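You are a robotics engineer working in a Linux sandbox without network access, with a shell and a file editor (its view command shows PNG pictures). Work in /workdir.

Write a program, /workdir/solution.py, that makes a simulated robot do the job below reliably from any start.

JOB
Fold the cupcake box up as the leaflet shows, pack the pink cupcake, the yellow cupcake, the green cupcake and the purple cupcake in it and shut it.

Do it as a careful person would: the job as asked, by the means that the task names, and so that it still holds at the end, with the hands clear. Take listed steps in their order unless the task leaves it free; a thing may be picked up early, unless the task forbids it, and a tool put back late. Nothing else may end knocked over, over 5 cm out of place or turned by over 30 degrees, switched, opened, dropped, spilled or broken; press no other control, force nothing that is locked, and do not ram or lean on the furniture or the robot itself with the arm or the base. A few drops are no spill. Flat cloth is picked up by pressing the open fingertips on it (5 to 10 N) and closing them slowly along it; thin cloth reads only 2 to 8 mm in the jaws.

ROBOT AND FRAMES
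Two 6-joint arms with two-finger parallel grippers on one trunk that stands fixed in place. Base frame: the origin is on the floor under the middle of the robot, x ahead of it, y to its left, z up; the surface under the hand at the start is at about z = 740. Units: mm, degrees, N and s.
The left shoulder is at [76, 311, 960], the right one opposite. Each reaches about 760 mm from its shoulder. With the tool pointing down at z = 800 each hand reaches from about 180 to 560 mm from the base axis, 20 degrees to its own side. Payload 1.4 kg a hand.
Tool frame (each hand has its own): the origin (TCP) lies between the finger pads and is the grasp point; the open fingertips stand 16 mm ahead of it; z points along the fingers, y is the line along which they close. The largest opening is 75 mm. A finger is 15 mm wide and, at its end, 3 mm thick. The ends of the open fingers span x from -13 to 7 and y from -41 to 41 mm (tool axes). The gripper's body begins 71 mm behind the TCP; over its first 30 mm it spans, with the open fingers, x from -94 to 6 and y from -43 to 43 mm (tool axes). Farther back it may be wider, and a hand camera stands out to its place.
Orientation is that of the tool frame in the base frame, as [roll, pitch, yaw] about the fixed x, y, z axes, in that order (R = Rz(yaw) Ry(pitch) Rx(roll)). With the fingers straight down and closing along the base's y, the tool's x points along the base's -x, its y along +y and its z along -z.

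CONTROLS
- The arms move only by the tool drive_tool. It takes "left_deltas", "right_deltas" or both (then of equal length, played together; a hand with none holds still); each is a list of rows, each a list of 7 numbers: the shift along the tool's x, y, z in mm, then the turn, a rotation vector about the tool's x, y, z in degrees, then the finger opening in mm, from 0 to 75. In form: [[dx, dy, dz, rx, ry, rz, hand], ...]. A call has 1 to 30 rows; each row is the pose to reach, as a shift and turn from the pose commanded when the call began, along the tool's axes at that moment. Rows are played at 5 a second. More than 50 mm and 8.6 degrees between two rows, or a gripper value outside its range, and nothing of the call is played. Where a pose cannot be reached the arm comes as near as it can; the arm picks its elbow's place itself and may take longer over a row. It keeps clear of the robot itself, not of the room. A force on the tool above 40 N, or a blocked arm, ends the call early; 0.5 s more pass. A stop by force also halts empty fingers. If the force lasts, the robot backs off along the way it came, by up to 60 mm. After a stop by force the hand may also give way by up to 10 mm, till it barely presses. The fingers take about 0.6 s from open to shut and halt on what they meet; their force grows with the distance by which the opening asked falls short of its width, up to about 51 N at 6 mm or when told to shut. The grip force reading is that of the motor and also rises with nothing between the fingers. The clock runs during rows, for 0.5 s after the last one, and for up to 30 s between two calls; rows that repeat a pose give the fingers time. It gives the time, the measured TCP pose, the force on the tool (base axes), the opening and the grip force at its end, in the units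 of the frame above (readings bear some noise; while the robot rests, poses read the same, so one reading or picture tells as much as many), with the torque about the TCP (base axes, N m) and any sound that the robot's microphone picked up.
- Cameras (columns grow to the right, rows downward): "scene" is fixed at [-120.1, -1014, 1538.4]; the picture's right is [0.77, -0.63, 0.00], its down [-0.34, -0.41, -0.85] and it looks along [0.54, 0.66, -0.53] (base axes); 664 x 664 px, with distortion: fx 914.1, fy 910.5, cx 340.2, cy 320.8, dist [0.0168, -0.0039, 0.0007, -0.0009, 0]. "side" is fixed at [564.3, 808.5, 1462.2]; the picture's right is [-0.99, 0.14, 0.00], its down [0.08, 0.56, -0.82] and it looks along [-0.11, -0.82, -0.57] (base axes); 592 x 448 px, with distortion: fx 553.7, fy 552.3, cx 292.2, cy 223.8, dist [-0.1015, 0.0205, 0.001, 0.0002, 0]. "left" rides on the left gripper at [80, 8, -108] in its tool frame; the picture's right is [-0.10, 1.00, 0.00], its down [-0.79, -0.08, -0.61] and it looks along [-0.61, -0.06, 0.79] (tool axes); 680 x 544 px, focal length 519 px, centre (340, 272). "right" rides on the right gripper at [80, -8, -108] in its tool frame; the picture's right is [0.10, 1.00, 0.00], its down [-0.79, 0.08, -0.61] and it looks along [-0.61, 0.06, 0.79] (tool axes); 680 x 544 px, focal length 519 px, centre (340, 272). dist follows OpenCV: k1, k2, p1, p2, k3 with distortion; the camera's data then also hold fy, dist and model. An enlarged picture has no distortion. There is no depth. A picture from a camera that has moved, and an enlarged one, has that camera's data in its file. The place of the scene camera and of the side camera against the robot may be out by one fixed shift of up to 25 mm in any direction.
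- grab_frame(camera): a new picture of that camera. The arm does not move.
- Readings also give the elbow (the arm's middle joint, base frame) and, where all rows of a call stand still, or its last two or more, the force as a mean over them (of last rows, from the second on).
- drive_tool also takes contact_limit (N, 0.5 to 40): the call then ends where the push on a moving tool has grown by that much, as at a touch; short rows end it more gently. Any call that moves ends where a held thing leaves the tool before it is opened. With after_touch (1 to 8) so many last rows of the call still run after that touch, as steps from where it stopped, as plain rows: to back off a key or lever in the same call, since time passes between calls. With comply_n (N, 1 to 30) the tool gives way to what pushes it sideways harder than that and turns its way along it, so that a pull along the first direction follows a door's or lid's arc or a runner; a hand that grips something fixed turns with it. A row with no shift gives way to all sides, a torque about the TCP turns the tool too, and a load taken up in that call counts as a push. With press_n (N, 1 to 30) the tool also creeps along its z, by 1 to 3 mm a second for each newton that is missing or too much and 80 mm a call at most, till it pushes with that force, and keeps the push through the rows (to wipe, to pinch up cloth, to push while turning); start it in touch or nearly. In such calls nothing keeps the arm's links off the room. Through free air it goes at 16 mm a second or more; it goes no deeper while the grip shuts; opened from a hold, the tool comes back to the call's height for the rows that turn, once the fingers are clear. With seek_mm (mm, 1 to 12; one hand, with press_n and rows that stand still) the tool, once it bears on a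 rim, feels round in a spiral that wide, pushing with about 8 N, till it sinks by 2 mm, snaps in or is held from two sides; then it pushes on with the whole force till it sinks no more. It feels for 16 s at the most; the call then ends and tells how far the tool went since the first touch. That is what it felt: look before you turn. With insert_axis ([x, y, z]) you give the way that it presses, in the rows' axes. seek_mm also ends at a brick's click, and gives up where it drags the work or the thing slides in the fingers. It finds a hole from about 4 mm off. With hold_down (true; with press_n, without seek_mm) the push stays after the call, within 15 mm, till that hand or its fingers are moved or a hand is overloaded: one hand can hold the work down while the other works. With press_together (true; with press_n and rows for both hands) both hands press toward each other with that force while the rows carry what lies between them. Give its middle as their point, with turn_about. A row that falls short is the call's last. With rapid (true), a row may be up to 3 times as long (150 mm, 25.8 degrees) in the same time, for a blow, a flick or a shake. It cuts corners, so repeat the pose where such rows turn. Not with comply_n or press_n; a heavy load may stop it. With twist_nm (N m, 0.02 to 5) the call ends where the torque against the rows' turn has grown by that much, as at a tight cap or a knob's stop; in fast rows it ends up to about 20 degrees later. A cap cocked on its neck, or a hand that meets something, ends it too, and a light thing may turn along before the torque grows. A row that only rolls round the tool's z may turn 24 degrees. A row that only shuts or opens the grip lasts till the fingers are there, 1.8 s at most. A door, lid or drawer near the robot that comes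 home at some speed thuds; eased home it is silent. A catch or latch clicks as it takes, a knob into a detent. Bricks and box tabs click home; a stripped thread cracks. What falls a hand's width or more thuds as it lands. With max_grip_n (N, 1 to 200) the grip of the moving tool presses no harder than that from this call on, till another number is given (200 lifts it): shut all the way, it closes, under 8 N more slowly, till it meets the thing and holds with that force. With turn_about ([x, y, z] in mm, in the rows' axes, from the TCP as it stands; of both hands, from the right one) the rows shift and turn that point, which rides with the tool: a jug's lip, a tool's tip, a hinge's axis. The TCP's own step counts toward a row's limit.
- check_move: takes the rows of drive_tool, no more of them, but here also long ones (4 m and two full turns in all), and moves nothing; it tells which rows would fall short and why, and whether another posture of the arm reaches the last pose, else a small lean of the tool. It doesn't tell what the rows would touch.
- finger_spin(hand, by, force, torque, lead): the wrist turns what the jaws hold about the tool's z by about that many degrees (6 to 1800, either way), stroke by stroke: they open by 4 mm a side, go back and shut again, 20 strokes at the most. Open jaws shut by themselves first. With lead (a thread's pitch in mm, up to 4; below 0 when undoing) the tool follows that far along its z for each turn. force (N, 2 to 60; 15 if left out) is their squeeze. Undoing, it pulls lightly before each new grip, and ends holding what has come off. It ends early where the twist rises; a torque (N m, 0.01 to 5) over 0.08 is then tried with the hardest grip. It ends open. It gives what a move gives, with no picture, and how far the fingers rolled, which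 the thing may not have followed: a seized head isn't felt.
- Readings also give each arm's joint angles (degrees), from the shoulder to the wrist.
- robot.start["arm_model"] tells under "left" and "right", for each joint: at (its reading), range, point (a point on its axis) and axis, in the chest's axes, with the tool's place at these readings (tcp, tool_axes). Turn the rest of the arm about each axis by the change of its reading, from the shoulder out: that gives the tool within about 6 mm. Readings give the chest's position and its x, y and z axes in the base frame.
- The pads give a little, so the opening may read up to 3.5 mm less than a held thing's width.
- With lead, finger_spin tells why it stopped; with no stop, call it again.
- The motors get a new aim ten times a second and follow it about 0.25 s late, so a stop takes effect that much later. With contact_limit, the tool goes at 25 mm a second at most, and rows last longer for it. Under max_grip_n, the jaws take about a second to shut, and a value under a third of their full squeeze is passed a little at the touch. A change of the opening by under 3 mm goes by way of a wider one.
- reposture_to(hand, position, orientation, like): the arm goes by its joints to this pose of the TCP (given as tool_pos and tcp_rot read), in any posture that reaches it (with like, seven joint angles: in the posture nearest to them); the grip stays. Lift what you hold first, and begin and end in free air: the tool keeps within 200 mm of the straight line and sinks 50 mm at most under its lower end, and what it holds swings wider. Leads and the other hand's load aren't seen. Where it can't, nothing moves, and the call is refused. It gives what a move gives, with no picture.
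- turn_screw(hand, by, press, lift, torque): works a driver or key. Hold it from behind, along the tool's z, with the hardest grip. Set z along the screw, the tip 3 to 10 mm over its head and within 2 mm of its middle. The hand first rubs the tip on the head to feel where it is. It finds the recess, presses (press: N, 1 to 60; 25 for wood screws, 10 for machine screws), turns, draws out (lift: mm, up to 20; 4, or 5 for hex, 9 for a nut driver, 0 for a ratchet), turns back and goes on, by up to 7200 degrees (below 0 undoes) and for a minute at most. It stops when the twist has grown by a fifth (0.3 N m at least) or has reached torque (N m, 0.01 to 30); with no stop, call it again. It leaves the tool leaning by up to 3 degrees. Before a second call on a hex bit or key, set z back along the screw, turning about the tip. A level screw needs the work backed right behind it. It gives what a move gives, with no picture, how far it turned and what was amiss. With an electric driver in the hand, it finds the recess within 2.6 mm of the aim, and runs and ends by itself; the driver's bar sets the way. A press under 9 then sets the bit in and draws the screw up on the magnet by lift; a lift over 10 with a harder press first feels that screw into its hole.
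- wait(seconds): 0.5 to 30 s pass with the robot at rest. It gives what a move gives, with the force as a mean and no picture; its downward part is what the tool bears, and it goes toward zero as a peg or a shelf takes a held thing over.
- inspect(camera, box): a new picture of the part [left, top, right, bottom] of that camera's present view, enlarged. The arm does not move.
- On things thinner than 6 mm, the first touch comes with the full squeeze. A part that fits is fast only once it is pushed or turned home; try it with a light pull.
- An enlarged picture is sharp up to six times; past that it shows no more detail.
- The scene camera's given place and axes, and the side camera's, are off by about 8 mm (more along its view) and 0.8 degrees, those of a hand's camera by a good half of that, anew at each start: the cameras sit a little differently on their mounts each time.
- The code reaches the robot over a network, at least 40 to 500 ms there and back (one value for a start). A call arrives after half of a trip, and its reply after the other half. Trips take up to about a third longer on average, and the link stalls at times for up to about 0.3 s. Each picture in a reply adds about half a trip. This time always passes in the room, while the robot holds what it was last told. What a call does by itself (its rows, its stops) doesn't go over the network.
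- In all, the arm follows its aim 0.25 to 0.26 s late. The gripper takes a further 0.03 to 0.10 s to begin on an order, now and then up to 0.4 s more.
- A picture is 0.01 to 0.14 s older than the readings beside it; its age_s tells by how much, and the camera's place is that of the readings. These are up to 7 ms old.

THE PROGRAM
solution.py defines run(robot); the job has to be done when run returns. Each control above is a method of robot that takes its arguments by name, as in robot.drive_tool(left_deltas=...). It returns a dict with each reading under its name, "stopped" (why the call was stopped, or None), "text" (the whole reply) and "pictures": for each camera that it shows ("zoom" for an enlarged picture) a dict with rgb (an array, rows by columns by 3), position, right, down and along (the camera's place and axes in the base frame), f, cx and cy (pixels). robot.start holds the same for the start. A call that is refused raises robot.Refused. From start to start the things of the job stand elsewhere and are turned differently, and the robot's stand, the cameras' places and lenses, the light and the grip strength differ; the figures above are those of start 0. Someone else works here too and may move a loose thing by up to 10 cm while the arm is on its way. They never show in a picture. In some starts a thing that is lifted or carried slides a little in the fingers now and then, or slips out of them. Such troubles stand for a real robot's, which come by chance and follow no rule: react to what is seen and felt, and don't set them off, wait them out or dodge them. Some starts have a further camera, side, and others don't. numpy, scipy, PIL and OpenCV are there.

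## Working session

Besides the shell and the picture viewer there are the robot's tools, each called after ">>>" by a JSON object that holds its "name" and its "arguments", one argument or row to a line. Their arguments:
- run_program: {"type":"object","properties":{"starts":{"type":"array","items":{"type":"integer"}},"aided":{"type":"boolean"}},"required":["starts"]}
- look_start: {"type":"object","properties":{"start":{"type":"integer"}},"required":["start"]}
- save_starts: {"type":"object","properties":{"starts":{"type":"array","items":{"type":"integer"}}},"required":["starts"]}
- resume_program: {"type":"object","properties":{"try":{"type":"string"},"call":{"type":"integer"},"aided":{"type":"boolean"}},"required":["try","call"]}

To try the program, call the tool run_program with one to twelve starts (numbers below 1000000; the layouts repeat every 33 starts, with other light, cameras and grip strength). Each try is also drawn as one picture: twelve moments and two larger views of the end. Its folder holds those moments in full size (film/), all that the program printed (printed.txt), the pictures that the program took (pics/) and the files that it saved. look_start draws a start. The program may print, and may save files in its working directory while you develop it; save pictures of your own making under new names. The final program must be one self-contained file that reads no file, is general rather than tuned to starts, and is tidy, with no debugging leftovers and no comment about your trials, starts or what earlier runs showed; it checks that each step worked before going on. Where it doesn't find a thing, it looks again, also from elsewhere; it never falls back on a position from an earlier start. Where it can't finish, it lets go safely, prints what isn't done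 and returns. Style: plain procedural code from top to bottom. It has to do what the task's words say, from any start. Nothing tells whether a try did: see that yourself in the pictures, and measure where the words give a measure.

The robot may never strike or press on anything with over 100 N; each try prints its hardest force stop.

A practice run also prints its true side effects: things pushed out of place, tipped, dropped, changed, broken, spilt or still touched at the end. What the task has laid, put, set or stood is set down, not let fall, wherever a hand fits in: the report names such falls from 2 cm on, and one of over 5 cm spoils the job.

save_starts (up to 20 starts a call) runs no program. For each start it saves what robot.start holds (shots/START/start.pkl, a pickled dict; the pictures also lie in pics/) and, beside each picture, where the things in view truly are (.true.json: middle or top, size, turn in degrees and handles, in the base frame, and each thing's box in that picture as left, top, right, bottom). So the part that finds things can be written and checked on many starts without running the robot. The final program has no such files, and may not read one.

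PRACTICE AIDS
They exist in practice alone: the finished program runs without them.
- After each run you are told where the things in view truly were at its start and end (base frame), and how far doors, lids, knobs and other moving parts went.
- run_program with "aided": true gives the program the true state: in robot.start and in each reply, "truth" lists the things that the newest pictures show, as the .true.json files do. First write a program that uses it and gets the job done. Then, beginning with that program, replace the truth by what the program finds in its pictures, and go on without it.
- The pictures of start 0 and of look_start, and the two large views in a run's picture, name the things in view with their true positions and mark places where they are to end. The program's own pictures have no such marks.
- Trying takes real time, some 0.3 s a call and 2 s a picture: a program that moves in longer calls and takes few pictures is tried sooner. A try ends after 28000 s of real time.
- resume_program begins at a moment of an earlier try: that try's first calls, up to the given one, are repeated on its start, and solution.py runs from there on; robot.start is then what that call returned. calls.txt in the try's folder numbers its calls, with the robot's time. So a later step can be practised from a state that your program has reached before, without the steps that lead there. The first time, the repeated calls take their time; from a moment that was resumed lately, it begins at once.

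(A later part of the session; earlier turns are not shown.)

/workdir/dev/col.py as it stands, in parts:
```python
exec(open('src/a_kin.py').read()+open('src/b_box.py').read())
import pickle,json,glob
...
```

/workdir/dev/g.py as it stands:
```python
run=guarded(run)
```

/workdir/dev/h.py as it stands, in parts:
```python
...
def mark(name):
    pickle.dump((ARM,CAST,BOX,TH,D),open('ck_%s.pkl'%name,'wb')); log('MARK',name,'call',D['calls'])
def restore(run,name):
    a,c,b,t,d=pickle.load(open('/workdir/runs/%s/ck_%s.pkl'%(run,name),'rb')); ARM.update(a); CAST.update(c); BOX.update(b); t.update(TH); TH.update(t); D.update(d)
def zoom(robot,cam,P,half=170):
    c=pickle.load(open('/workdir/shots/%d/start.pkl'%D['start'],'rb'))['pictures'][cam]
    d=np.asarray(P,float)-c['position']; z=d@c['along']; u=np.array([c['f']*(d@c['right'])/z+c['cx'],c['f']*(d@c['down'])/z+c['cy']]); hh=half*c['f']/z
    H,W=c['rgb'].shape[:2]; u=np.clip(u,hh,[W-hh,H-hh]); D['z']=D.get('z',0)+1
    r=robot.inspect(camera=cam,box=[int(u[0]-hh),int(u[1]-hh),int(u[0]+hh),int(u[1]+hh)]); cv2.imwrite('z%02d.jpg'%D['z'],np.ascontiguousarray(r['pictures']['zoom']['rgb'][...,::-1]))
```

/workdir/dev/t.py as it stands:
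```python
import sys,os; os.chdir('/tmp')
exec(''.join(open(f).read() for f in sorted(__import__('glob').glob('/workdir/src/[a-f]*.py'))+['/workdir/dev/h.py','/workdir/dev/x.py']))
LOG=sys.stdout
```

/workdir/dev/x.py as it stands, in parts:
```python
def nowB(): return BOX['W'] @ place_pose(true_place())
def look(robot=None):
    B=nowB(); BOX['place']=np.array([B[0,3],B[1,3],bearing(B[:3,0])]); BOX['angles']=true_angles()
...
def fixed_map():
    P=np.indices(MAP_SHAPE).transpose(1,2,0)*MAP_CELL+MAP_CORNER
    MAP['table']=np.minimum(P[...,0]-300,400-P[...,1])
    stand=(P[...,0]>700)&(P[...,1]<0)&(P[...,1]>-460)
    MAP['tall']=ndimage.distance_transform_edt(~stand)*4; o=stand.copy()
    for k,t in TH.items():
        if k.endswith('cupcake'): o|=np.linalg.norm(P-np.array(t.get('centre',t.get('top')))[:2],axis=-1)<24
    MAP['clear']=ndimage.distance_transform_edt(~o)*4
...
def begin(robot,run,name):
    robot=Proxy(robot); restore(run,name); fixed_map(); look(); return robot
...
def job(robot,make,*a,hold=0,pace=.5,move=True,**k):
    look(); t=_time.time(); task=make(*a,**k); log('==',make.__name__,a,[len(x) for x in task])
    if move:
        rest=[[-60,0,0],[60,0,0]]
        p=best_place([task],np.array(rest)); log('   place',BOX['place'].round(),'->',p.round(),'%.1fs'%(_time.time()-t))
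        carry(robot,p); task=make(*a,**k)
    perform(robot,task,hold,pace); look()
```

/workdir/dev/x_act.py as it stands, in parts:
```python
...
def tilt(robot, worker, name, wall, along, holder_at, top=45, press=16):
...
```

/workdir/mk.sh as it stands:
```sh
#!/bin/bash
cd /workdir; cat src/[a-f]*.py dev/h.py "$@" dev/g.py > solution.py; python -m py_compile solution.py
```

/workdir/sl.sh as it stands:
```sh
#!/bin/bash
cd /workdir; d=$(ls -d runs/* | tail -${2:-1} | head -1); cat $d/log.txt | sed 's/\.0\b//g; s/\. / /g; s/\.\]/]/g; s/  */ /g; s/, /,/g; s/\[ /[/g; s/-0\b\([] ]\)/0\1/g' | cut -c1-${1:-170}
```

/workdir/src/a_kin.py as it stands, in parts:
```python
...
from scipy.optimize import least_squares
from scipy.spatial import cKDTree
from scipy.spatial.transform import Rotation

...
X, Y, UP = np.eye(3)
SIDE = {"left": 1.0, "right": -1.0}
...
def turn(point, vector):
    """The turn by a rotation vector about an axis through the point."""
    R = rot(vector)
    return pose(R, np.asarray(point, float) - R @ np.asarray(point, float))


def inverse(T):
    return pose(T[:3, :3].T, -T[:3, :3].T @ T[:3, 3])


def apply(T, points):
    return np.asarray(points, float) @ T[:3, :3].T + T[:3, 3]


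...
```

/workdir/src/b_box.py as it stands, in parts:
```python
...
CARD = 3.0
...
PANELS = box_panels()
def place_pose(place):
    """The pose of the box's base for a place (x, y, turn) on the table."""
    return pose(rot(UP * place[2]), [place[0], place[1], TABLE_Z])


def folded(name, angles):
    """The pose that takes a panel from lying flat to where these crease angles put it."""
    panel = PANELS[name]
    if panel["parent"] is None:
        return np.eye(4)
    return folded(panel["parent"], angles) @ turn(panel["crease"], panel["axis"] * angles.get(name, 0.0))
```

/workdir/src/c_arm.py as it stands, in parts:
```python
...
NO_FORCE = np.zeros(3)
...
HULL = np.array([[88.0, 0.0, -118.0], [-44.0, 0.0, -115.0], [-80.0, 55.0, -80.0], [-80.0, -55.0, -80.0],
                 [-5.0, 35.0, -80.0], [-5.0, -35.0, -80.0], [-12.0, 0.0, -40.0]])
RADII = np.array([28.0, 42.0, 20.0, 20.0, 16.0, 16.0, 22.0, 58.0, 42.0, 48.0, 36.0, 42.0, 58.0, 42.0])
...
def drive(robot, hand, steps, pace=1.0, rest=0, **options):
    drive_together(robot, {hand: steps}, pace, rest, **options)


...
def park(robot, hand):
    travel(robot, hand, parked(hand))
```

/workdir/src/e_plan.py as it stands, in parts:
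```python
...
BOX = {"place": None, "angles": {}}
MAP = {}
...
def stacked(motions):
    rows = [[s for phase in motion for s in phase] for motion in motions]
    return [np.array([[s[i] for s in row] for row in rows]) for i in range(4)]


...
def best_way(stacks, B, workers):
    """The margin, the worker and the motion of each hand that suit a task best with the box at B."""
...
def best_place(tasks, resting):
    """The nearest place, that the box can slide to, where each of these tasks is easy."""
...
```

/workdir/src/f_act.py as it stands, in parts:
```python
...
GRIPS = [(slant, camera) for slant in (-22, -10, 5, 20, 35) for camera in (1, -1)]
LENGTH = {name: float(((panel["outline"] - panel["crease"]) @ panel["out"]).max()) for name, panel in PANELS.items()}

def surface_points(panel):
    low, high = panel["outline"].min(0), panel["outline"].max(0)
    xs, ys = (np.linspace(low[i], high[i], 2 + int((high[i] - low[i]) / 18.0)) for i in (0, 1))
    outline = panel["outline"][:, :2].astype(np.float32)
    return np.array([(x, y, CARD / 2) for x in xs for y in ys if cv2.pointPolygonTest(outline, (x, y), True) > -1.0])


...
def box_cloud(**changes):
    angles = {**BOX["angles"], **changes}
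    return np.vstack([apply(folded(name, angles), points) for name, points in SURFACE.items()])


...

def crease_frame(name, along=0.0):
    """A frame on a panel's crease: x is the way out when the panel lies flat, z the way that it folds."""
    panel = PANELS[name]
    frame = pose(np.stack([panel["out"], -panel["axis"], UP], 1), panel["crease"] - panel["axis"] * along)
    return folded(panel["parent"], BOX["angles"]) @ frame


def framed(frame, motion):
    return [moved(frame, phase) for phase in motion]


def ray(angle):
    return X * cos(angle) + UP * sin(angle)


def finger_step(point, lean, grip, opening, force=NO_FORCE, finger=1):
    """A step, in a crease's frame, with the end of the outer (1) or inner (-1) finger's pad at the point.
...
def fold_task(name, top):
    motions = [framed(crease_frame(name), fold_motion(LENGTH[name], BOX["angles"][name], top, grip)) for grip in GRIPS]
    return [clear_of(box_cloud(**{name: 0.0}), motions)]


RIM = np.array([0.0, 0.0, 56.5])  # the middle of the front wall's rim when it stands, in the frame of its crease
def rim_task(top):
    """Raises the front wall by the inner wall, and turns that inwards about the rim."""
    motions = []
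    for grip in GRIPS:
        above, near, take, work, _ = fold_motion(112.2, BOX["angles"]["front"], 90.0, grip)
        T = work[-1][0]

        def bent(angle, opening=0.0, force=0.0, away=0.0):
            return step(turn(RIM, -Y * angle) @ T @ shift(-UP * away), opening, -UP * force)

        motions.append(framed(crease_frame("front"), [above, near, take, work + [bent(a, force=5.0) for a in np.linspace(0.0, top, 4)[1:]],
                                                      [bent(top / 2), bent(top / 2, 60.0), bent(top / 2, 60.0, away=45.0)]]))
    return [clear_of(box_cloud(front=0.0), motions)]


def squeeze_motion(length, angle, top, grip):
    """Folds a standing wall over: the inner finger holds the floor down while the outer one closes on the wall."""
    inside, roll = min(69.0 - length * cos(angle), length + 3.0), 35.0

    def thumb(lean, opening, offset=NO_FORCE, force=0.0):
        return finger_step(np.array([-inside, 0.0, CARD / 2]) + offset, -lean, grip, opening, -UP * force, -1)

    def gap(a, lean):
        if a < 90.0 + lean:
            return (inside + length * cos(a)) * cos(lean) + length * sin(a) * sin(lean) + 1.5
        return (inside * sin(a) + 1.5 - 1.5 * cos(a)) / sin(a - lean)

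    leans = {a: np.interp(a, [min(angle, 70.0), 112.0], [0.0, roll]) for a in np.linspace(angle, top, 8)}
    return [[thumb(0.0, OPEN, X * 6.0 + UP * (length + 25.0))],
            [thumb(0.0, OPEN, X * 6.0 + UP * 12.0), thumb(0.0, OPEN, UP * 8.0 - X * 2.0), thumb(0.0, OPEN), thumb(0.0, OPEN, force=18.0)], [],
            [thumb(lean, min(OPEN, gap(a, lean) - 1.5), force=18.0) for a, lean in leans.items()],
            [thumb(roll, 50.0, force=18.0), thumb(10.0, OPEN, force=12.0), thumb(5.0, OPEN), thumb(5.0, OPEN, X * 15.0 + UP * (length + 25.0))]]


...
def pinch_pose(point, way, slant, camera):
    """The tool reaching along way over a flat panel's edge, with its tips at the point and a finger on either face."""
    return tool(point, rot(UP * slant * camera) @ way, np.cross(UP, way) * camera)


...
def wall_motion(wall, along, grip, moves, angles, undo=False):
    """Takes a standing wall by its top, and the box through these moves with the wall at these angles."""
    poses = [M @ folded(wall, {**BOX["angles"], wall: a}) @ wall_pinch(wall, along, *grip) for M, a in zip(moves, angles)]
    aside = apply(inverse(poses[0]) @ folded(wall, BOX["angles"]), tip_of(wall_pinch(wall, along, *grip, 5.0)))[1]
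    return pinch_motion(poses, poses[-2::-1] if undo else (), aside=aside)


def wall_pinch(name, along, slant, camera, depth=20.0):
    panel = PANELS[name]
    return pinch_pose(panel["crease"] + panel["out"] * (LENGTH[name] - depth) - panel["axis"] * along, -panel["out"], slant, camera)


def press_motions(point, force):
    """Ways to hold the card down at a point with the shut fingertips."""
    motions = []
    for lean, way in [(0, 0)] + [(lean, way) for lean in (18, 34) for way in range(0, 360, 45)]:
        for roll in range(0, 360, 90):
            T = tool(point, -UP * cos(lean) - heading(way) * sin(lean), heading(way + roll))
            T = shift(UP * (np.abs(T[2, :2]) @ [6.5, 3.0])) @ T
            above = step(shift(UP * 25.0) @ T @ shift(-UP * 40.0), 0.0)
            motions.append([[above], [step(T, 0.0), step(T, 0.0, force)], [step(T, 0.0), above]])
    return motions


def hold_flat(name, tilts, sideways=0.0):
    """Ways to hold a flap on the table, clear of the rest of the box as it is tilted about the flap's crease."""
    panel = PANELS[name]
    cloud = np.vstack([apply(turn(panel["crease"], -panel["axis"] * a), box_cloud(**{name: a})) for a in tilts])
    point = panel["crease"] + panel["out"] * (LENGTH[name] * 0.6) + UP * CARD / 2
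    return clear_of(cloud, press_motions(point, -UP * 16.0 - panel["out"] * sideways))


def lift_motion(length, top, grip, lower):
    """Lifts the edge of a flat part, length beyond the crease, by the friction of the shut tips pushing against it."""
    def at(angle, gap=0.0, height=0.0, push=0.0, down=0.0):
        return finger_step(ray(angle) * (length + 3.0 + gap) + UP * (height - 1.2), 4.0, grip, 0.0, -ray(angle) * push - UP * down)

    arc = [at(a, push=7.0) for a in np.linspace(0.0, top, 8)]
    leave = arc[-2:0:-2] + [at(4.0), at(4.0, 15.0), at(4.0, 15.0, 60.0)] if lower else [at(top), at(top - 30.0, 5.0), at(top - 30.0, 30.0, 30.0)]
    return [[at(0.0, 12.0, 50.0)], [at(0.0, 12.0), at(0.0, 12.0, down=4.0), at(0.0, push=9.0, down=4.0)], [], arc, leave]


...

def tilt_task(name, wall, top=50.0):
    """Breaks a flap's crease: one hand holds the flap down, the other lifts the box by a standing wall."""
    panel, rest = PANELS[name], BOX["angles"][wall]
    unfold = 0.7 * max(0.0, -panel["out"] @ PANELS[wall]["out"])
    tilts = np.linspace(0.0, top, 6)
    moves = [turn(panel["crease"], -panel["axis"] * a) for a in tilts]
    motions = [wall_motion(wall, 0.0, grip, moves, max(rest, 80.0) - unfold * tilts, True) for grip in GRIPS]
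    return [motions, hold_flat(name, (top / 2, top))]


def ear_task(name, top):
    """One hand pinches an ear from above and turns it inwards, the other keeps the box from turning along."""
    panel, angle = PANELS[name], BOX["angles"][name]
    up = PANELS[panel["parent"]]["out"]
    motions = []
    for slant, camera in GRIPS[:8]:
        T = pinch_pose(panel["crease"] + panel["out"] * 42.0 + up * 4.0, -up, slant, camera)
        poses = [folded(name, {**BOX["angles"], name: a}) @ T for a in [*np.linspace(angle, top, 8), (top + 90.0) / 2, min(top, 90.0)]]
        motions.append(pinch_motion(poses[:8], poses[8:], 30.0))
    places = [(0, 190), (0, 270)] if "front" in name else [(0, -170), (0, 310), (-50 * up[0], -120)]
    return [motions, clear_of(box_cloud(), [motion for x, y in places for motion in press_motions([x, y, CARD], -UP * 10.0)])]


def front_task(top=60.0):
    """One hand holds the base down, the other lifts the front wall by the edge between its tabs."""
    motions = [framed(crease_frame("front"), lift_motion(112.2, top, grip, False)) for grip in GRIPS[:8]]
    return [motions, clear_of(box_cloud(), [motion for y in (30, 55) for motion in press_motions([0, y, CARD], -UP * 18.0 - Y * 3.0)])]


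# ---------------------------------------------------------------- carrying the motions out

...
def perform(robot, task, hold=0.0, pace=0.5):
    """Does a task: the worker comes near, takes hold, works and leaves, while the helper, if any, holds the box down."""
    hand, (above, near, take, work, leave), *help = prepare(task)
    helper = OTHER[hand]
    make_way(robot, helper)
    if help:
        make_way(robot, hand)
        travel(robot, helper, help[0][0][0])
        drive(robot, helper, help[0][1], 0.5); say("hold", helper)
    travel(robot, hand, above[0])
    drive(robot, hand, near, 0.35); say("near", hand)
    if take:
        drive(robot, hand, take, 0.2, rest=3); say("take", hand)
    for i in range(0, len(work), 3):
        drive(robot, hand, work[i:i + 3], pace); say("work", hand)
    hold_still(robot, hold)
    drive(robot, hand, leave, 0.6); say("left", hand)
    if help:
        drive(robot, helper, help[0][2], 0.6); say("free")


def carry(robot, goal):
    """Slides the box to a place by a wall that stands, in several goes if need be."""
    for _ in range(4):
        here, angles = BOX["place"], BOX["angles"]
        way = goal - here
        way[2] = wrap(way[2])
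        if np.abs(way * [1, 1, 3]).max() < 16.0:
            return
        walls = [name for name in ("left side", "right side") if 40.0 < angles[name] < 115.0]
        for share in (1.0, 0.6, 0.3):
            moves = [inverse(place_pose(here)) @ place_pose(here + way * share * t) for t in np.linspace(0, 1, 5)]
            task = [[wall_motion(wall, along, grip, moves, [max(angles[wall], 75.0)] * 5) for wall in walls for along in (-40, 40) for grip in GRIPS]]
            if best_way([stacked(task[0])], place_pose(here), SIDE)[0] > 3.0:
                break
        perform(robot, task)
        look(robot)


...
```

```bash
cd /workdir
python - <<'E'
s=open('src/f_act.py').read()
a=s.index('def surface_points'); b=s.index('def crease_frame')
s=s[:a]+'''BOUNDS = {name: (panel["outline"].min(0) - UP * CARD / 2, panel["outline"].max(0) + UP * CARD / 2) for name, panel in PANELS.items()}
BLADE = np.array([[x, 0.0, z] for z in (10.0, -2.0, -14.0, -26.0, -38.0) for x in np.arange(0.0, z - 11.0, -12.0)])


def box_state(move=np.eye(4), **changes):
    return move, {**BOX["angles"], **changes}


def clear_of(motions, states, touched=(), phases=slice(None)):
    """The motions in which the hand keeps off the box in each of these states; the fingers may meet the touched panels."""
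    T, opening = stacked([motion[phases] for motion in motions])[:2]
    fingers = [BLADE + side * Y * (opening[..., None, None] / 2 + 3.0) for side in (1, -1)]
    body = np.broadcast_to(HULL[:-1], opening.shape + HULL[:-1].shape)
    points = np.concatenate([body, *fingers], -2) @ np.swapaxes(T[..., :3, :3], -1, -2) + T[..., None, :3, 3]
    radii = np.r_[RADII[:len(HULL) - 1], np.full(2 * len(BLADE), 6.5)]
    gaps = np.full(len(motions), 99.0)
    for move, angles in states:
        for name, (low, high) in BOUNDS.items():
            frame = move @ folded(name, angles)
            local = apply(inverse(frame), points)
            gap = np.linalg.norm(np.maximum(np.maximum(low - local, local - high), 0.0), axis=-1) - radii
            lying = frame[2, 2] > 0.98 and apply(frame, high)[2] < 15.0
            gaps = np.minimum(gaps, gap[..., :len(HULL) - 1 if lying or name in touched else None].min((1, 2)))
    return [motion for motion, gap in zip(motions, gaps) if gap >= min(5.0, gaps.max() - 2.0)]


'''+s[b:]
s=s.replace("clear_of(box_cloud(**{name: 0.0}), motions)","clear_of(motions, [box_state(**{name: 0.0})])").replace("clear_of(box_cloud(front=0.0), motions)",'clear_of(motions, [box_state(front=0.0, rim=0.0, inner=0.0)])')
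a=s.index('def hold_flat'); b=s.index('def lift_motion')
s=s[:a]+'''def hold_flat(name, tilts, sideways=0.0):
    """Ways to hold a flap on the table, clear of the rest of the box as it is tilted about the flap's crease."""
    panel = PANELS[name]
    point = panel["crease"] + panel["out"] * (LENGTH[name] * 0.65) + UP * CARD / 2
    return clear_of(press_motions(point, -UP * 16.0 - panel["out"] * sideways),
                    [box_state(turn(panel["crease"], -panel["axis"] * a), **{name: a}) for a in tilts])


'''+s[b:]
a=s.index('def wall_pinch'); b=s.index('def press_motions')
s=s[:a]+'''def wall_pinch(name, along, slant, camera, depth=20.0):
    panel = PANELS[name]
    return pinch_pose(panel["crease"] + panel["out"] * (LENGTH[name] - depth) + np.abs(panel["axis"]) * along, -panel["out"], slant, camera)


'''+s[b:]
a=s.index('def tilt_task'); b=s.index('def ear_task')
s=s[:a]+'''def tilt_task(name, walls, along=0.0, top=50.0):
    """Breaks a flap's crease: one hand holds the flap down, the other lifts the box by a standing wall."""
    panel, motions = PANELS[name], []
    tilts = np.linspace(0.0, top, 6)
    moves = [turn(panel["crease"], -panel["axis"] * a) for a in tilts]
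    for wall in walls:
        unfold = 0.7 * max(0.0, -panel["out"] @ PANELS[wall]["out"])
        angles = max(BOX["angles"][wall], 80.0) - unfold * tilts
        motions += clear_of([wall_motion(wall, along, grip, moves, angles, True) for grip in GRIPS], [box_state()], [wall], slice(3))
    return [motions, hold_flat(name, (0.0, top / 2, top))]


'''+s[b:]
s=s.replace("clear_of(box_cloud(), [motion for x, y in places for motion in press_motions([x, y, CARD], -UP * 10.0)])","clear_of([motion for x, y in places for motion in press_motions([x, y, CARD], -UP * 10.0)], [box_state()])")
a=s.index('def front_task'); b=s.index('# ---------------------------------------------------------------- carrying')
s=s[:a]+s[b:]
s=s.replace('''task = [[wall_motion(wall, along, grip, moves, [max(angles[wall], 75.0)] * 5) for wall in walls for along in (-40, 40) for grip in GRIPS]]''',
'''task = [[motion for wall in walls for motion in clear_of([wall_motion(wall, along, grip, moves, [max(angles[wall], 75.0)] * 5)
                                                                      for along in (-35, 35) for grip in GRIPS], [box_state()], [wall], slice(3))]]''')
open('src/f_act.py','w').write(s)
s=open('src/a_kin.py').read(); s=s.replace("from scipy.spatial import cKDTree\n",""); open('src/a_kin.py','w').write(s)
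E
grep -n "for along" src/f_act.py
cat > dev/e16.py <<'E'
def run(robot):
    robot=begin(robot,'049_start10','ears'); D['start']=10
    job(robot,tilt_task,'front',('left side','right side'),45); mark('front')
    if BOX['angles']['front']<6: return
    job(robot,rim_task,60,pace=.4,hold=10); mark('rim')
    park(robot,'left'); park(robot,'right'); zoom(robot,'scene',apply(nowB(),[0,-60,30]),130)
E
./mk.sh dev/x.py dev/e16.py; cat > dev/t3.py <<'E'
exec(open('/workdir/dev/t.py').read())
restore('049_start10','ears'); fixed_map(); look()
def tst(make,*a):
    t=_time.time(); task=make(*a); t1=_time.time(); p=best_place([task],np.array([[-60,0,0],[60,0,0]])); print(make.__name__,a,[len(x) for x in task],p,best_way([stacked(m) for m in task],place_pose(p),SIDE),'%.1f %.1f'%(t1-t,_time.time()-t1))
tst(tilt_task,'front',('left side','right side'),45); BOX['angles']['front']=12; tst(rim_task,60)
E
python dev/t3.py
```

```text
268:                                                                      for along in (-35, 35) for grip in GRIPS], [box_state()], [wall], slice(3))]]
tilt_task ('front', ('left side', 'right side'), 45) [12, 5] [ 405.7 -255.8    6. ] (np.float64(-72.19243695591781), 'left', [np.int64(0)]) 0.1 0.7
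rim_task (60,) [8] [ 405.7 -255.8    6. ] (np.float64(15.602557323210156), 'right', [np.int64(7)]) 0.0 0.1
```

```bash
cd /workdir; sed -i 's/for lean in (18, 34) for way/for lean in (16, 30, 44) for way/' src/f_act.py; cat > dev/t3.py <<'E'
exec(open('/workdir/dev/t.py').read())
restore('049_start10','ears'); fixed_map(); look(); MAP['tall'][:]=999
def show(task,title,P=((400,-100),(400,0),(470,-50),(340,-50),(400,-200),(540,-50))):
    st=[stacked(m) for m in task]; print(title,[len(m) for m in task])
    for p in P:
        out=''
        for yaw in range(0,360,15):
            m=best_way(st,place_pose([*p,yaw]),SIDE)[0]; out+='%3d'%m if m>0 else '  .'
        print('%10s'%(p,),out)
print(' '*11+''.join('%3d'%(r//10) for r in range(0,360,15)))
if __name__=='__main__':
  for top in (35,45):
    t=tilt_task('front',('left side','right side'),45,top); show(t,top); 
  show(t[:1],'w'); show(t[1:],'h')
E
python dev/t3.py
```

```text
             0  1  3  4  6  7  9 10 12 13 15 16 18 19 21 22 24 25 27 28 30 31 33 34
35 [12, 29]
(400, -100)   .  .  .  .  .  .  .  .  .  .  .  4 10  9  1  .  .  .  .  .  0  .  2  1
  (400, 0)   7  .  .  .  .  .  .  .  .  .  .  0  8 11  2  1  .  .  .  .  .  .  .  5
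(470, -50)   .  .  .  .  .  .  .  .  .  .  .  .  9 10 10  1  .  .  .  .  .  4  5  6
(340, -50)   .  .  .  .  .  .  .  .  9  3  .  2  4  .  .  .  .  .  .  .  .  .  .  .
(400, -200)   .  .  .  .  .  .  .  .  .  2  1  9  8  6  .  .  .  .  .  .  .  .  .  .
(540, -50)   .  .  .  .  .  .  .  .  .  .  .  .  5 10 10  .  .  .  .  .  .  0  4  .
45 [12, 21]
(400, -100)   .  .  .  .  .  .  .  .  .  .  .  .  0  2  .  .  .  .  .  .  .  .  .  .
  (400, 0)   .  .  .  .  .  .  .  .  .  .  .  .  .  1  0  .  .  .  .  .  .  .  .  .
(470, -50)   .  .  .  .  .  .  .  .  .  .  .  .  .  2  3  .  .  .  .  .  .  .  .  .
(340, -50)   .  .  .  .  .  .  .  .  .  .  .  .  0  .  .  .  .  .  .  .  .  .  .  .
(400, -200)   .  .  .  .  .  .  .  .  .  .  .  .  1  2  .  .  .  .  .  .  .  .  .  .
(540, -50)   .  .  .  .  .  .  .  .  .  .  .  .  .  2  3  .  .  .  .  .  .  .  .  .
w [12]
(400, -100)  16 16 16 15  3  .  .  .  7 16 16 16 16 16 12  9 16 16 16 16 16 16 16 16
  (400, 0)  16 16 16 16  5  .  .  .  8 16 16 16 16 16 16 16 16 16 16 16 16 16 16 16
(470, -50)  16 16 16 16  .  .  .  .  . 16 16 16 16 16 16 16 16 16 16 16 16 16 16 16
(340, -50)  16 15 14  5  .  .  .  .  .  8  7  1  9 16 16 16 16  2  .  3 16 16 16 16
(400, -200)  16 16 16  9  .  .  .  .  . 15 13 16 16 16 14 16 16 16 16 16 16 16 16 16
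(540, -50)  16 16 16  .  .  .  .  .  .  . 14 16 13  8 16 16 16 16 15 10 15 12 16 16
h [21]
(400, -100)  15 15 15 15  6  .  .  .  9 15 15 15 15 15 15 15  .  .  .  . 15 15 15 15
  (400, 0)  15 15 15 15  0  .  .  . 15 15 15 15 15 15 15 15  2  .  .  . 15 15 15 15
(470, -50)  15 15 15  0  .  .  .  .  .  7 15 15 15 15 15 15 15 15 15 15 15 15 15 15
(340, -50)  15 15 15 15 15  9  . 12 15 15 15 15 15 15 13  .  .  .  .  .  .  1 15 15
(400, -200)  15 15 15 15  8  .  .  .  .  9 15 15 15 15 15 15  3  .  .  . 15 15 15 15
(540, -50)  15 15  0  .  .  .  .  .  .  .  3 15 15 15 15 15 15 15 15 15 15 15 15 15
```

```bash
cd /workdir; sed -i "s/('left side','right side'),45)/('left side','right side'),45,35)/" dev/e16.py; ./mk.sh dev/x.py dev/e16.py
```

```text
(no output)
```

>>> {"name": "resume_program", "arguments": {
  "try": "049_start10",
  "call": 195,
  "aided": true
}}

```text
start 10: the program ran to its end; ended at 657 s after 36 calls; force stops 0; side effects: none; picture: runs/051_start10/film.png
truly, at the start (base frame, mm): cupcake box middle [413.0, -6.0, 741.0], turned 173.0 degrees; pink cupcake middle [633.0, 80.0, 761.0], turned -125.0 degrees; cupcake box inside top [413.0, -8.0, 743.0], turned 173.0 degrees; yellow cupcake middle [400.0, 282.0, 761.0], turned 117.0 degrees; green cupcake middle [640.0, 235.0, 761.0], turned -166.0 degrees; purple cupcake middle [444.0, 352.0, 761.0], turned 5.0 degrees; cupcake box right back ear middle [297.0, -99.0, 741.0], turned to 0.0 degrees (shut 90.0, open 0.0); cupcake box right side middle [311.0, 7.0, 741.0], turned to -0.0 degrees (shut 90.0, open 0.0); cupcake box back wall middle [399.0, -113.0, 741.0], turned to -0.0 degrees (shut 90.0, open 0.0); cupcake box right lid wing middle [293.0, -207.0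, 741.0], turned to 0.0 degrees (shut 90.0, open 0.0); cupcake box right front ear middle [325.0, 114.0, 741.0], turned to -0.0 degrees (shut 90.0, open 0.0); cupcake box lid middle [385.0, -215.0, 741.0], turned to -0.0 degrees (shut 90.0, open 0.0); cupcake box front wall middle [427.0, 101.0, 741.0], turned to -0.0 degrees (shut 90.0, open 0.0); cupcake box inner wall middle [435.0, 160.0, 741.0], turned to -0.0 degrees (shut 90.0, open 0.0); cupcake box wall top middle [431.0, 131.0, 741.0], turned to -0.0 degrees (shut 90.0, open 0.0); cupcake box left back ear middle [501.0, -126.0, 741.0], turned to 0.0 degrees (shut 90.0, open 0.0)
truly, at the end (base frame, mm): cupcake box middle [408.0, -49.0, 741.0], turned 3.0 degrees; pink cupcake middle [635.0, 79.0, 761.0], turned -126.0 degrees; cupcake box inside top [408.0, -47.0, 743.0], turned 3.0 degrees; yellow cupcake middle [400.0, 301.0, 761.0], turned 116.0 degrees; green cupcake middle [640.0, 235.0, 761.0], turned -166.0 degrees; purple cupcake middle [444.0, 352.0, 761.0], turned 5.0 degrees; cupcake box lid flap middle [391.0, 260.0, 742.0], turned to 0.1 degrees (shut 90.0, open 0.0); cupcake box inner wall middle [416.0, -193.0, 785.0], turned to 53.9 degrees (shut 90.0, open 0.0); cupcake box left lid wing middle [304.0, 160.0, 742.0], turned to 1.0 degrees (shut 90.0, open 0.0); cupcake box lid middle [397.0, 162.0, 742.0], turned to -0.1 degrees (shut 90.0, open 0.0); cupcake box left front ear middle [363.0, -130.0, 771.0], turned to 90.0 degrees (shut 90.0, open 0.0); cupcake box front wall middle [414.0, -156.0, 749.0], turned to 16.0 degrees (shut 90.0, open 0.0); cupcake box right lid wing middle [489.0, 171.0, 742.0], turned to 1.2 degrees (shut 90.0, open 0.0); cupcake box right front ear middle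 [463.0, -123.0, 771.0], turned to 92.1 degrees (shut 90.0, open 0.0)
truly, parts that move: cupcake box right back ear turns from 90 (shut) to 0 (open) degrees: 0 at the start, 0 to 91.2 on the way, 90.9 at the end; cupcake box right side turns from 90 (shut) to 0 (open) degrees: -0 at the start, -0 to 83.1 on the way, 83.1 at the end; cupcake box back wall turns from 90 (shut) to 0 (open) degrees: -0 at the start, -2 to 2.4 on the way, 0.1 at the end; cupcake box right lid wing turns from 90 (shut) to 0 (open) degrees: 0 at the start, 0 to 1.2 on the way, 1.2 at the end; cupcake box right front ear turns from 90 (shut) to 0 (open) degrees: -0 at the start, -0 to 92.9 on the way, 92.1 at the end; cupcake box lid turns from 90 (shut) to 0 (open) degrees: -0 at the start, -0.1 to 0.2 on the way, -0.1 at the end; cupcake box front wall turns from 90 (shut) to 0 (open) degrees: -0 at the start, -0.1 to 36.1 on the way, 16 at the end; cupcake box inner wall turns from 90 (shut) to 0 (open) degrees: -0 at the start, -0 to 92.9 on the way, 53.9 at the end
```

```bash
cd /workdir; ./sl.sh 250
```

```text
== tilt_task ('front',('left side','right side'),45,35) [12,29]
 place [406 -256 6] -> [400 -60 -24] 0.9s
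 way right [3] margin 16
near t568 r [-78 -37 36] e [1 -2 1] F [-1 -1 -1] w40 
take t570 r [-78 -36 36] e [1 -2 1] F [0 1 0] w2 box(410,-268,742,5 t0) 
work t572 r [-79 -34 35] e [0 -1 0] F [1 1 0] w2 box(408,-123,742,-18 t0) 
work t573 r [-80 -34 36] e [1 0 1] F [0 1 0] w2 box(409,-73,742,-25 t0) 
left t575 r [-85 -43 82] e [1 -1 -2] F [0 0 1] w40 
 way left [0,26] margin 6
hold t584 r [-1 -122 0] e [-1 -5 -5] F [-1 2 -18] w0 
near t590 l [-79 44 37] e [1 -1 3] F [1 0 -1] w40 
take t592 l [-80 45 37] e [0 0 2] F [0 0 -1] w2 box(409,-73,741,-25 t0) 
work t593 l [-80 30 80] e [0 0 2] F [2 -2 0] w2 box(407,-78,770,-25 t20) B=-2 F=20 
work t595 l [-81 18 103] e [-1 1 2] F [2 -2 1] w2 box(403,-86,787,-25 t34) rfe=92 lfe=90 F=34 
left t598 l [-87 64 78] e [-2 0 -3] F [-1 1 0] w40 box(409,-73,744,-25 t1) F=1 
free t600 box(409,-72,742,-26 t0) B=0 F=8 
MARK front call 212
== rim_task (60,) [8]
 place [400 -61 -25] -> [400 -100 5] 0.1s
 way left [0] margin 16
near t607 l [-80 -34 36] e [-1 1 1] F [1 1 -1] w40 
take t609 l [-79 -35 36] e [1 0 1] F [1 0 -1] w2 box(409,-74,742,-27 t0) 
work t611 l [-79 -35 37] e [0 0 2] F [1 0 1] w2 box(409,-103,742,-5 t0) 
work t613 l [-80 -35 37] e [1 0 2] F [1 -4 0] w2 box(410,-113,742,3 t0) 
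left t614 l [-86 -18 80] e [-1 -2 -1] F [-1 3 0] w40 
 way right [7] margin 16
near t624 r [1 -172 25] e [0 0 1] F [0 1 1] w45 box(409,-108,742,3 t0) 
take t628 r [-1 -167 54] e [-4 -3 -10] F [0 -1 0] w2 box(412,-104,745,1 t2) B=2 F=20 T=9 I=9 
work t632 r [0 -139 82] e [-14 -4 -13] F [0 1 0] w2 box(397,-80,748,2 t3) F=33 T=18 I=24 
work t637 r [-2 -109 72] e [-7 4 -16] F [1 0 0] w2 box(402,-56,745,3 t2) B=1 F=36 T=20 I=69 
work t639 r [-5 -105 57] e [-5 5 -21] F [1 2 -1] w2 box(408,-51,742,2 t0) B=0 F=33 I=92 
left t652 r [-27 -108 121] e [0 -1 -3] F [-1 -2 0] w60 box(408,-49,741,3 t0) F=16 T=9 I=54 
MARK rim call 228
```

```bash
cd /workdir
python - <<'E'
s=open('src/f_act.py').read()
a=s.index('RIM = '); b=s.index('def squeeze_motion')
s=s[:a]+'''def roll_motion(angle, grip):
    """The inner finger lifts the front wall and rolls the inner wall over the ears; then the jaws close on both walls."""
    def push(point, lean, opening, force=NO_FORCE):
        return finger_step(point + 3.0 * ray(-lean), lean, grip, opening, force, -1)

    def straddle(height, lean, opening, inside, force=NO_FORCE):
        return push(np.array([-inside - 3.0, 0.0, height]), lean, opening, force)

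    low = np.array([0.0, 0.0, 5.0])
    rim = np.array([-3.0, 0.0, 55.0])
    raise_wall = [push(86.0 * ray(a) + 1.5 * ray(a - 90.0), lean, opening, 3.0 * ray(a + 90.0))
                  for a, lean, opening in ((22.0, 50.0, 0.0), (45.0, 50.0, 0.0), (68.0, 38.0, 0.0), (90.0, 30.0, 50.0))]
    roll = [push(rim + 36.0 * ray(a), lean, opening, 4.0 * ray(a + 90.0) - X)
            for a, lean, opening in ((120.0, 30.0, 55.0), (150.0, 30.0, 55.0), (180.0, 25.0, 47.0))]
    down = [straddle(35.0, 12.0, 42.0, 38.0, -UP * 3.0 - X * 2.0), straddle(13.0, 0.0, 42.0, 39.0, -UP * 2.0 - X * 2.0)]
    return [[push(X * 125.0 + low + ray(40.0) * 40.0 + UP * 20.0, 50.0, 0.0)],
            [push(X * 125.0 + low, 50.0, 0.0), push(X * 92.0 + low, 50.0, 0.0)], [],
            raise_wall + roll + down + [straddle(13.0, 0.0, 25.0, 23.5), straddle(13.0, 0.0, 0.0, 3.3)],
            [straddle(13.0, 0.0, 30.0, 18.3), straddle(85.0, 0.0, 30.0, 18.3)]]


def roll_task():
    motions = [framed(crease_frame("front"), roll_motion(BOX["angles"]["front"], grip)) for grip in GRIPS[2:8]]
    return [motions, clear_of([motion for y in (180, 240) for motion in press_motions([0, y, CARD], -UP * 18.0 - Y * 2.0)], [box_state()])]


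'''+s[b:]
s=s.replace("for i in range(0, len(work), 3):\n        drive(robot, hand, work[i:i + 3], pace)","for i in range(0, len(work), EVERY):\n        drive(robot, hand, work[i:i + EVERY], pace)")
open('src/f_act.py','w').write(s)
E
echo "EVERY=3" >> dev/x.py
cat > dev/e16.py <<'E'
EVERY=1
def run(robot):
    robot=begin(robot,'051_start10','front'); D['start']=10
    job(robot,roll_task,pace=.3,hold=2); mark('roll')
    park(robot,'left'); park(robot,'right'); zoom(robot,'scene',apply(nowB(),[0,-30,30]),130); zoom(robot,'side',apply(nowB(),[0,-30,30]),130)
E
./mk.sh dev/x.py dev/e16.py
```

```text
(no output)
```

>>> {"name": "resume_program", "arguments": {
  "try": "051_start10",
  "call": 212,
  "aided": true
}}

```text
start 10: the program ran to its end; ended at 659 s after 32 calls; force stops 0; side effects: none; picture: runs/052_start10/film.png
truly, at the start (base frame, mm): cupcake box middle [413.0, -6.0, 741.0], turned 173.0 degrees; pink cupcake middle [633.0, 80.0, 761.0], turned -125.0 degrees; cupcake box inside top [413.0, -8.0, 743.0], turned 173.0 degrees; yellow cupcake middle [400.0, 282.0, 761.0], turned 117.0 degrees; green cupcake middle [640.0, 235.0, 761.0], turned -166.0 degrees; purple cupcake middle [444.0, 352.0, 761.0], turned 5.0 degrees; cupcake box right back ear middle [297.0, -99.0, 741.0], turned to 0.0 degrees (shut 90.0, open 0.0); cupcake box right side middle [311.0, 7.0, 741.0], turned to -0.0 degrees (shut 90.0, open 0.0); cupcake box back wall middle [399.0, -113.0, 741.0], turned to -0.0 degrees (shut 90.0, open 0.0); cupcake box right lid wing middle [293.0, -207.0, 741.0], turned to 0.0 degrees (shut 90.0, open 0.0); cupcake box right front ear middle [325.0, 114.0, 741.0], turned to -0.0 degrees (shut 90.0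, open 0.0); cupcake box lid middle [385.0, -215.0, 741.0], turned to -0.0 degrees (shut 90.0, open 0.0); cupcake box front wall middle [427.0, 101.0, 741.0], turned to -0.0 degrees (shut 90.0, open 0.0); cupcake box inner wall middle [435.0, 160.0, 741.0], turned to -0.0 degrees (shut 90.0, open 0.0); cupcake box wall top middle [431.0, 131.0, 741.0], turned to -0.0 degrees (shut 90.0, open 0.0); cupcake box left back ear middle [501.0, -126.0, 741.0], turned to 0.0 degrees (shut 90.0, open 0.0)
truly, at the end (base frame, mm): cupcake box middle [459.0, -12.0, 741.0], turned -16.0 degrees; pink cupcake middle [635.0, 79.0, 761.0], turned -126.0 degrees; cupcake box inside top [459.0, -10.0, 743.0], turned -16.0 degrees; yellow cupcake middle [400.0, 282.0, 761.0], turned 117.0 degrees; green cupcake middle [640.0, 235.0, 761.0], turned -166.0 degrees; purple cupcake middle [444.0, 352.0, 761.0], turned 5.0 degrees; cupcake box left lid wing middle [428.0, 220.0, 742.0], turned to 1.0 degrees (shut 90.0, open 0.0); cupcake box lid flap middle [542.0, 286.0, 742.0], turned to 0.1 degrees (shut 90.0, open 0.0); cupcake box inner wall middle [425.0, -131.0, 816.0], turned to 1.4 degrees (shut 90.0, open 0.0); cupcake box wall top middle [429.0, -118.0, 790.0], turned to 1.4 degrees (shut 90.0, open 0.0); cupcake box lid middle [516.0, 192.0, 742.0], turned to -0.1 degrees (shut 90.0, open 0.0); cupcake box left back ear middle [424.0, 78.0, 776.0], turned to 92.4 degrees (shut 90.0, open 0.0); cupcake box front wall middle [433.0, -103.0, 765.0], turned to 59.5 degrees (shut 90.0, open 0.0); cupcake box left front ear middle [382.0, -71.0, 776.0], turned to 90.8 degrees (shut 90.0, open 0.0)
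truly, parts that move: cupcake box right back ear turns from 90 (shut) to 0 (open) degrees: 0 at the start, 0 to 91.2 on the way, 90.7 at the end; cupcake box right side turns from 90 (shut) to 0 (open) degrees: -0 at the start, -0 to 83.1 on the way, 68.8 at the end; cupcake box back wall turns from 90 (shut) to 0 (open) degrees: -0 at the start, -2 to 14.7 on the way, 0 at the end; cupcake box right lid wing turns from 90 (shut) to 0 (open) degrees: 0 at the start, 0 to 0.1 on the way, 0.1 at the end; cupcake box right front ear turns from 90 (shut) to 0 (open) degrees: -0 at the start, -0 to 152.1 on the way, 93 at the end; cupcake box lid turns from 90 (shut) to 0 (open) degrees: -0 at the start, -0.1 to 7.5 on the way, -0.1 at the end; cupcake box front wall turns from 90 (shut) to 0 (open) degrees: -0 at the start, -0.1 to 109.3 on the way, 59.5 at the end; cupcake box inner wall turns from 90 (shut) to 0 (open) degrees: -0 at the start, -0 to 8 on the way, 1.4 at the end
```

```bash
cd /workdir; ./sl.sh 250
```

```text
== roll_task () [6,166]
 place [400 -61 -25] -> [440 -60 -10] 0.2s
 way left [0] margin 16
near t607 l [-81 -35 36] e [-2 0 1] F [1 0 -1] w40 
take t609 l [-79 -35 36] e [0 -1 1] F [0 -1 0] w2 box(409,-74,742,-27 t0) 
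work t610 l [-78 -32 37] e [-1 0 2] F [1 0 1] w2 box(415,-76,742,-24 t0) 
work t611 l [-79 -32 36] e [-2 -2 2] F [0 0 0] w2 box(425,-78,742,-20 t0) 
work t612 l [-79 -32 36] e [-2 -2 1] F [3 -2 0] w2 box(435,-78,742,-16 t0) 
work t613 l [-78 -33 37] e [-2 -1 2] F [-1 1 0] w2 box(445,-77,742,-13 t0) 
left t614 l [-81 -15 81] e [1 -2 0] F [-2 2 1] w40 box(446,-77,742,-13 t0) 
 way right [5,91] margin 15
hold t624 l [-2 241 -2] e [-2 1 -6] F [-1 -2 -18] w0 box(446,-77,741,-13 t0) 
near t630 r [2 -179 6] e [2 -2 1] F [0 2 0] w0 box(446,-77,742,-13 t0) I=1 T=2 F=14 
work t632 r [4 -162 38] e [4 4 7] F [-1 2 1] w0 box(446,-77,750,-13 t5) I=3 T=3 F=21 B=4 L=1 
work t633 r [3 -142 70] e [3 6 10] F [-1 2 1] w0 box(446,-76,758,-13 t10) I=5 T=6 F=28 B=6 L=3 
work t635 r [6 -115 88] e [6 6 8] F [-1 2 0] w0 box(446,-75,764,-13 t13) I=6 T=7 F=42 B=9 L=4 
work t636 r [2 -111 80] e [2 2 4] F [0 4 0] w50 box(447,-72,777,-13 t20) I=3 T=4 F=54 B=13 L=8 
work t637 r [1 -97 74] e [0 -4 0] F [1 6 -1] w54 box(447,-72,773,-13 t19) I=1 T=1 F=91 lfe=92 B=15 L=5 
work t638 r [0 -104 47] e [-1 -29 -14] F [1 10 -3] w54 box(446,-76,755,-13 t10) lfe=95 rfe=93 B=10 L=0 
work t640 r [-2 -107 28] e [-2 -40 -19] F [0 9 -1] w47 box(446,-77,743,-13 t1) lfe=97 rfe=95 
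work t642 r [-2 -101 28] e [-3 -36 -5] F [0 7 -5] w41 box(445,-76,741,-13 t0) I=4 T=6 F=99 lfe=132 ls=72 rfe=146 
work t644 r [-1 -96 31] e [-3 -32 14] F [2 9 -10] w41 T=7 F=109 lfe=152 ls=62 rfe=152 
work t644 r [0 -91 28] e [-1 -20 11] F [1 4 -8] w25 T=6 F=108 lfe=146 ls=61 rfe=146 
work t646 r [3 -82 22] e [1 -3 6] F [0 0 -2] w0 I=8 T=10 F=106 lfe=136 rfe=136 
left t650 r [1 -91 85] e [1 -9 -3] F [0 1 1] w30 box(446,-73,768,-13 t15) I=2 T=3 F=92 lfe=96 ls=69 rfe=96 L=7 
free t652 box(456,-19,741,-16 t0) T=2 F=69 lfe=91 rfe=93 B=0 L=0 
MARK roll call 240
```

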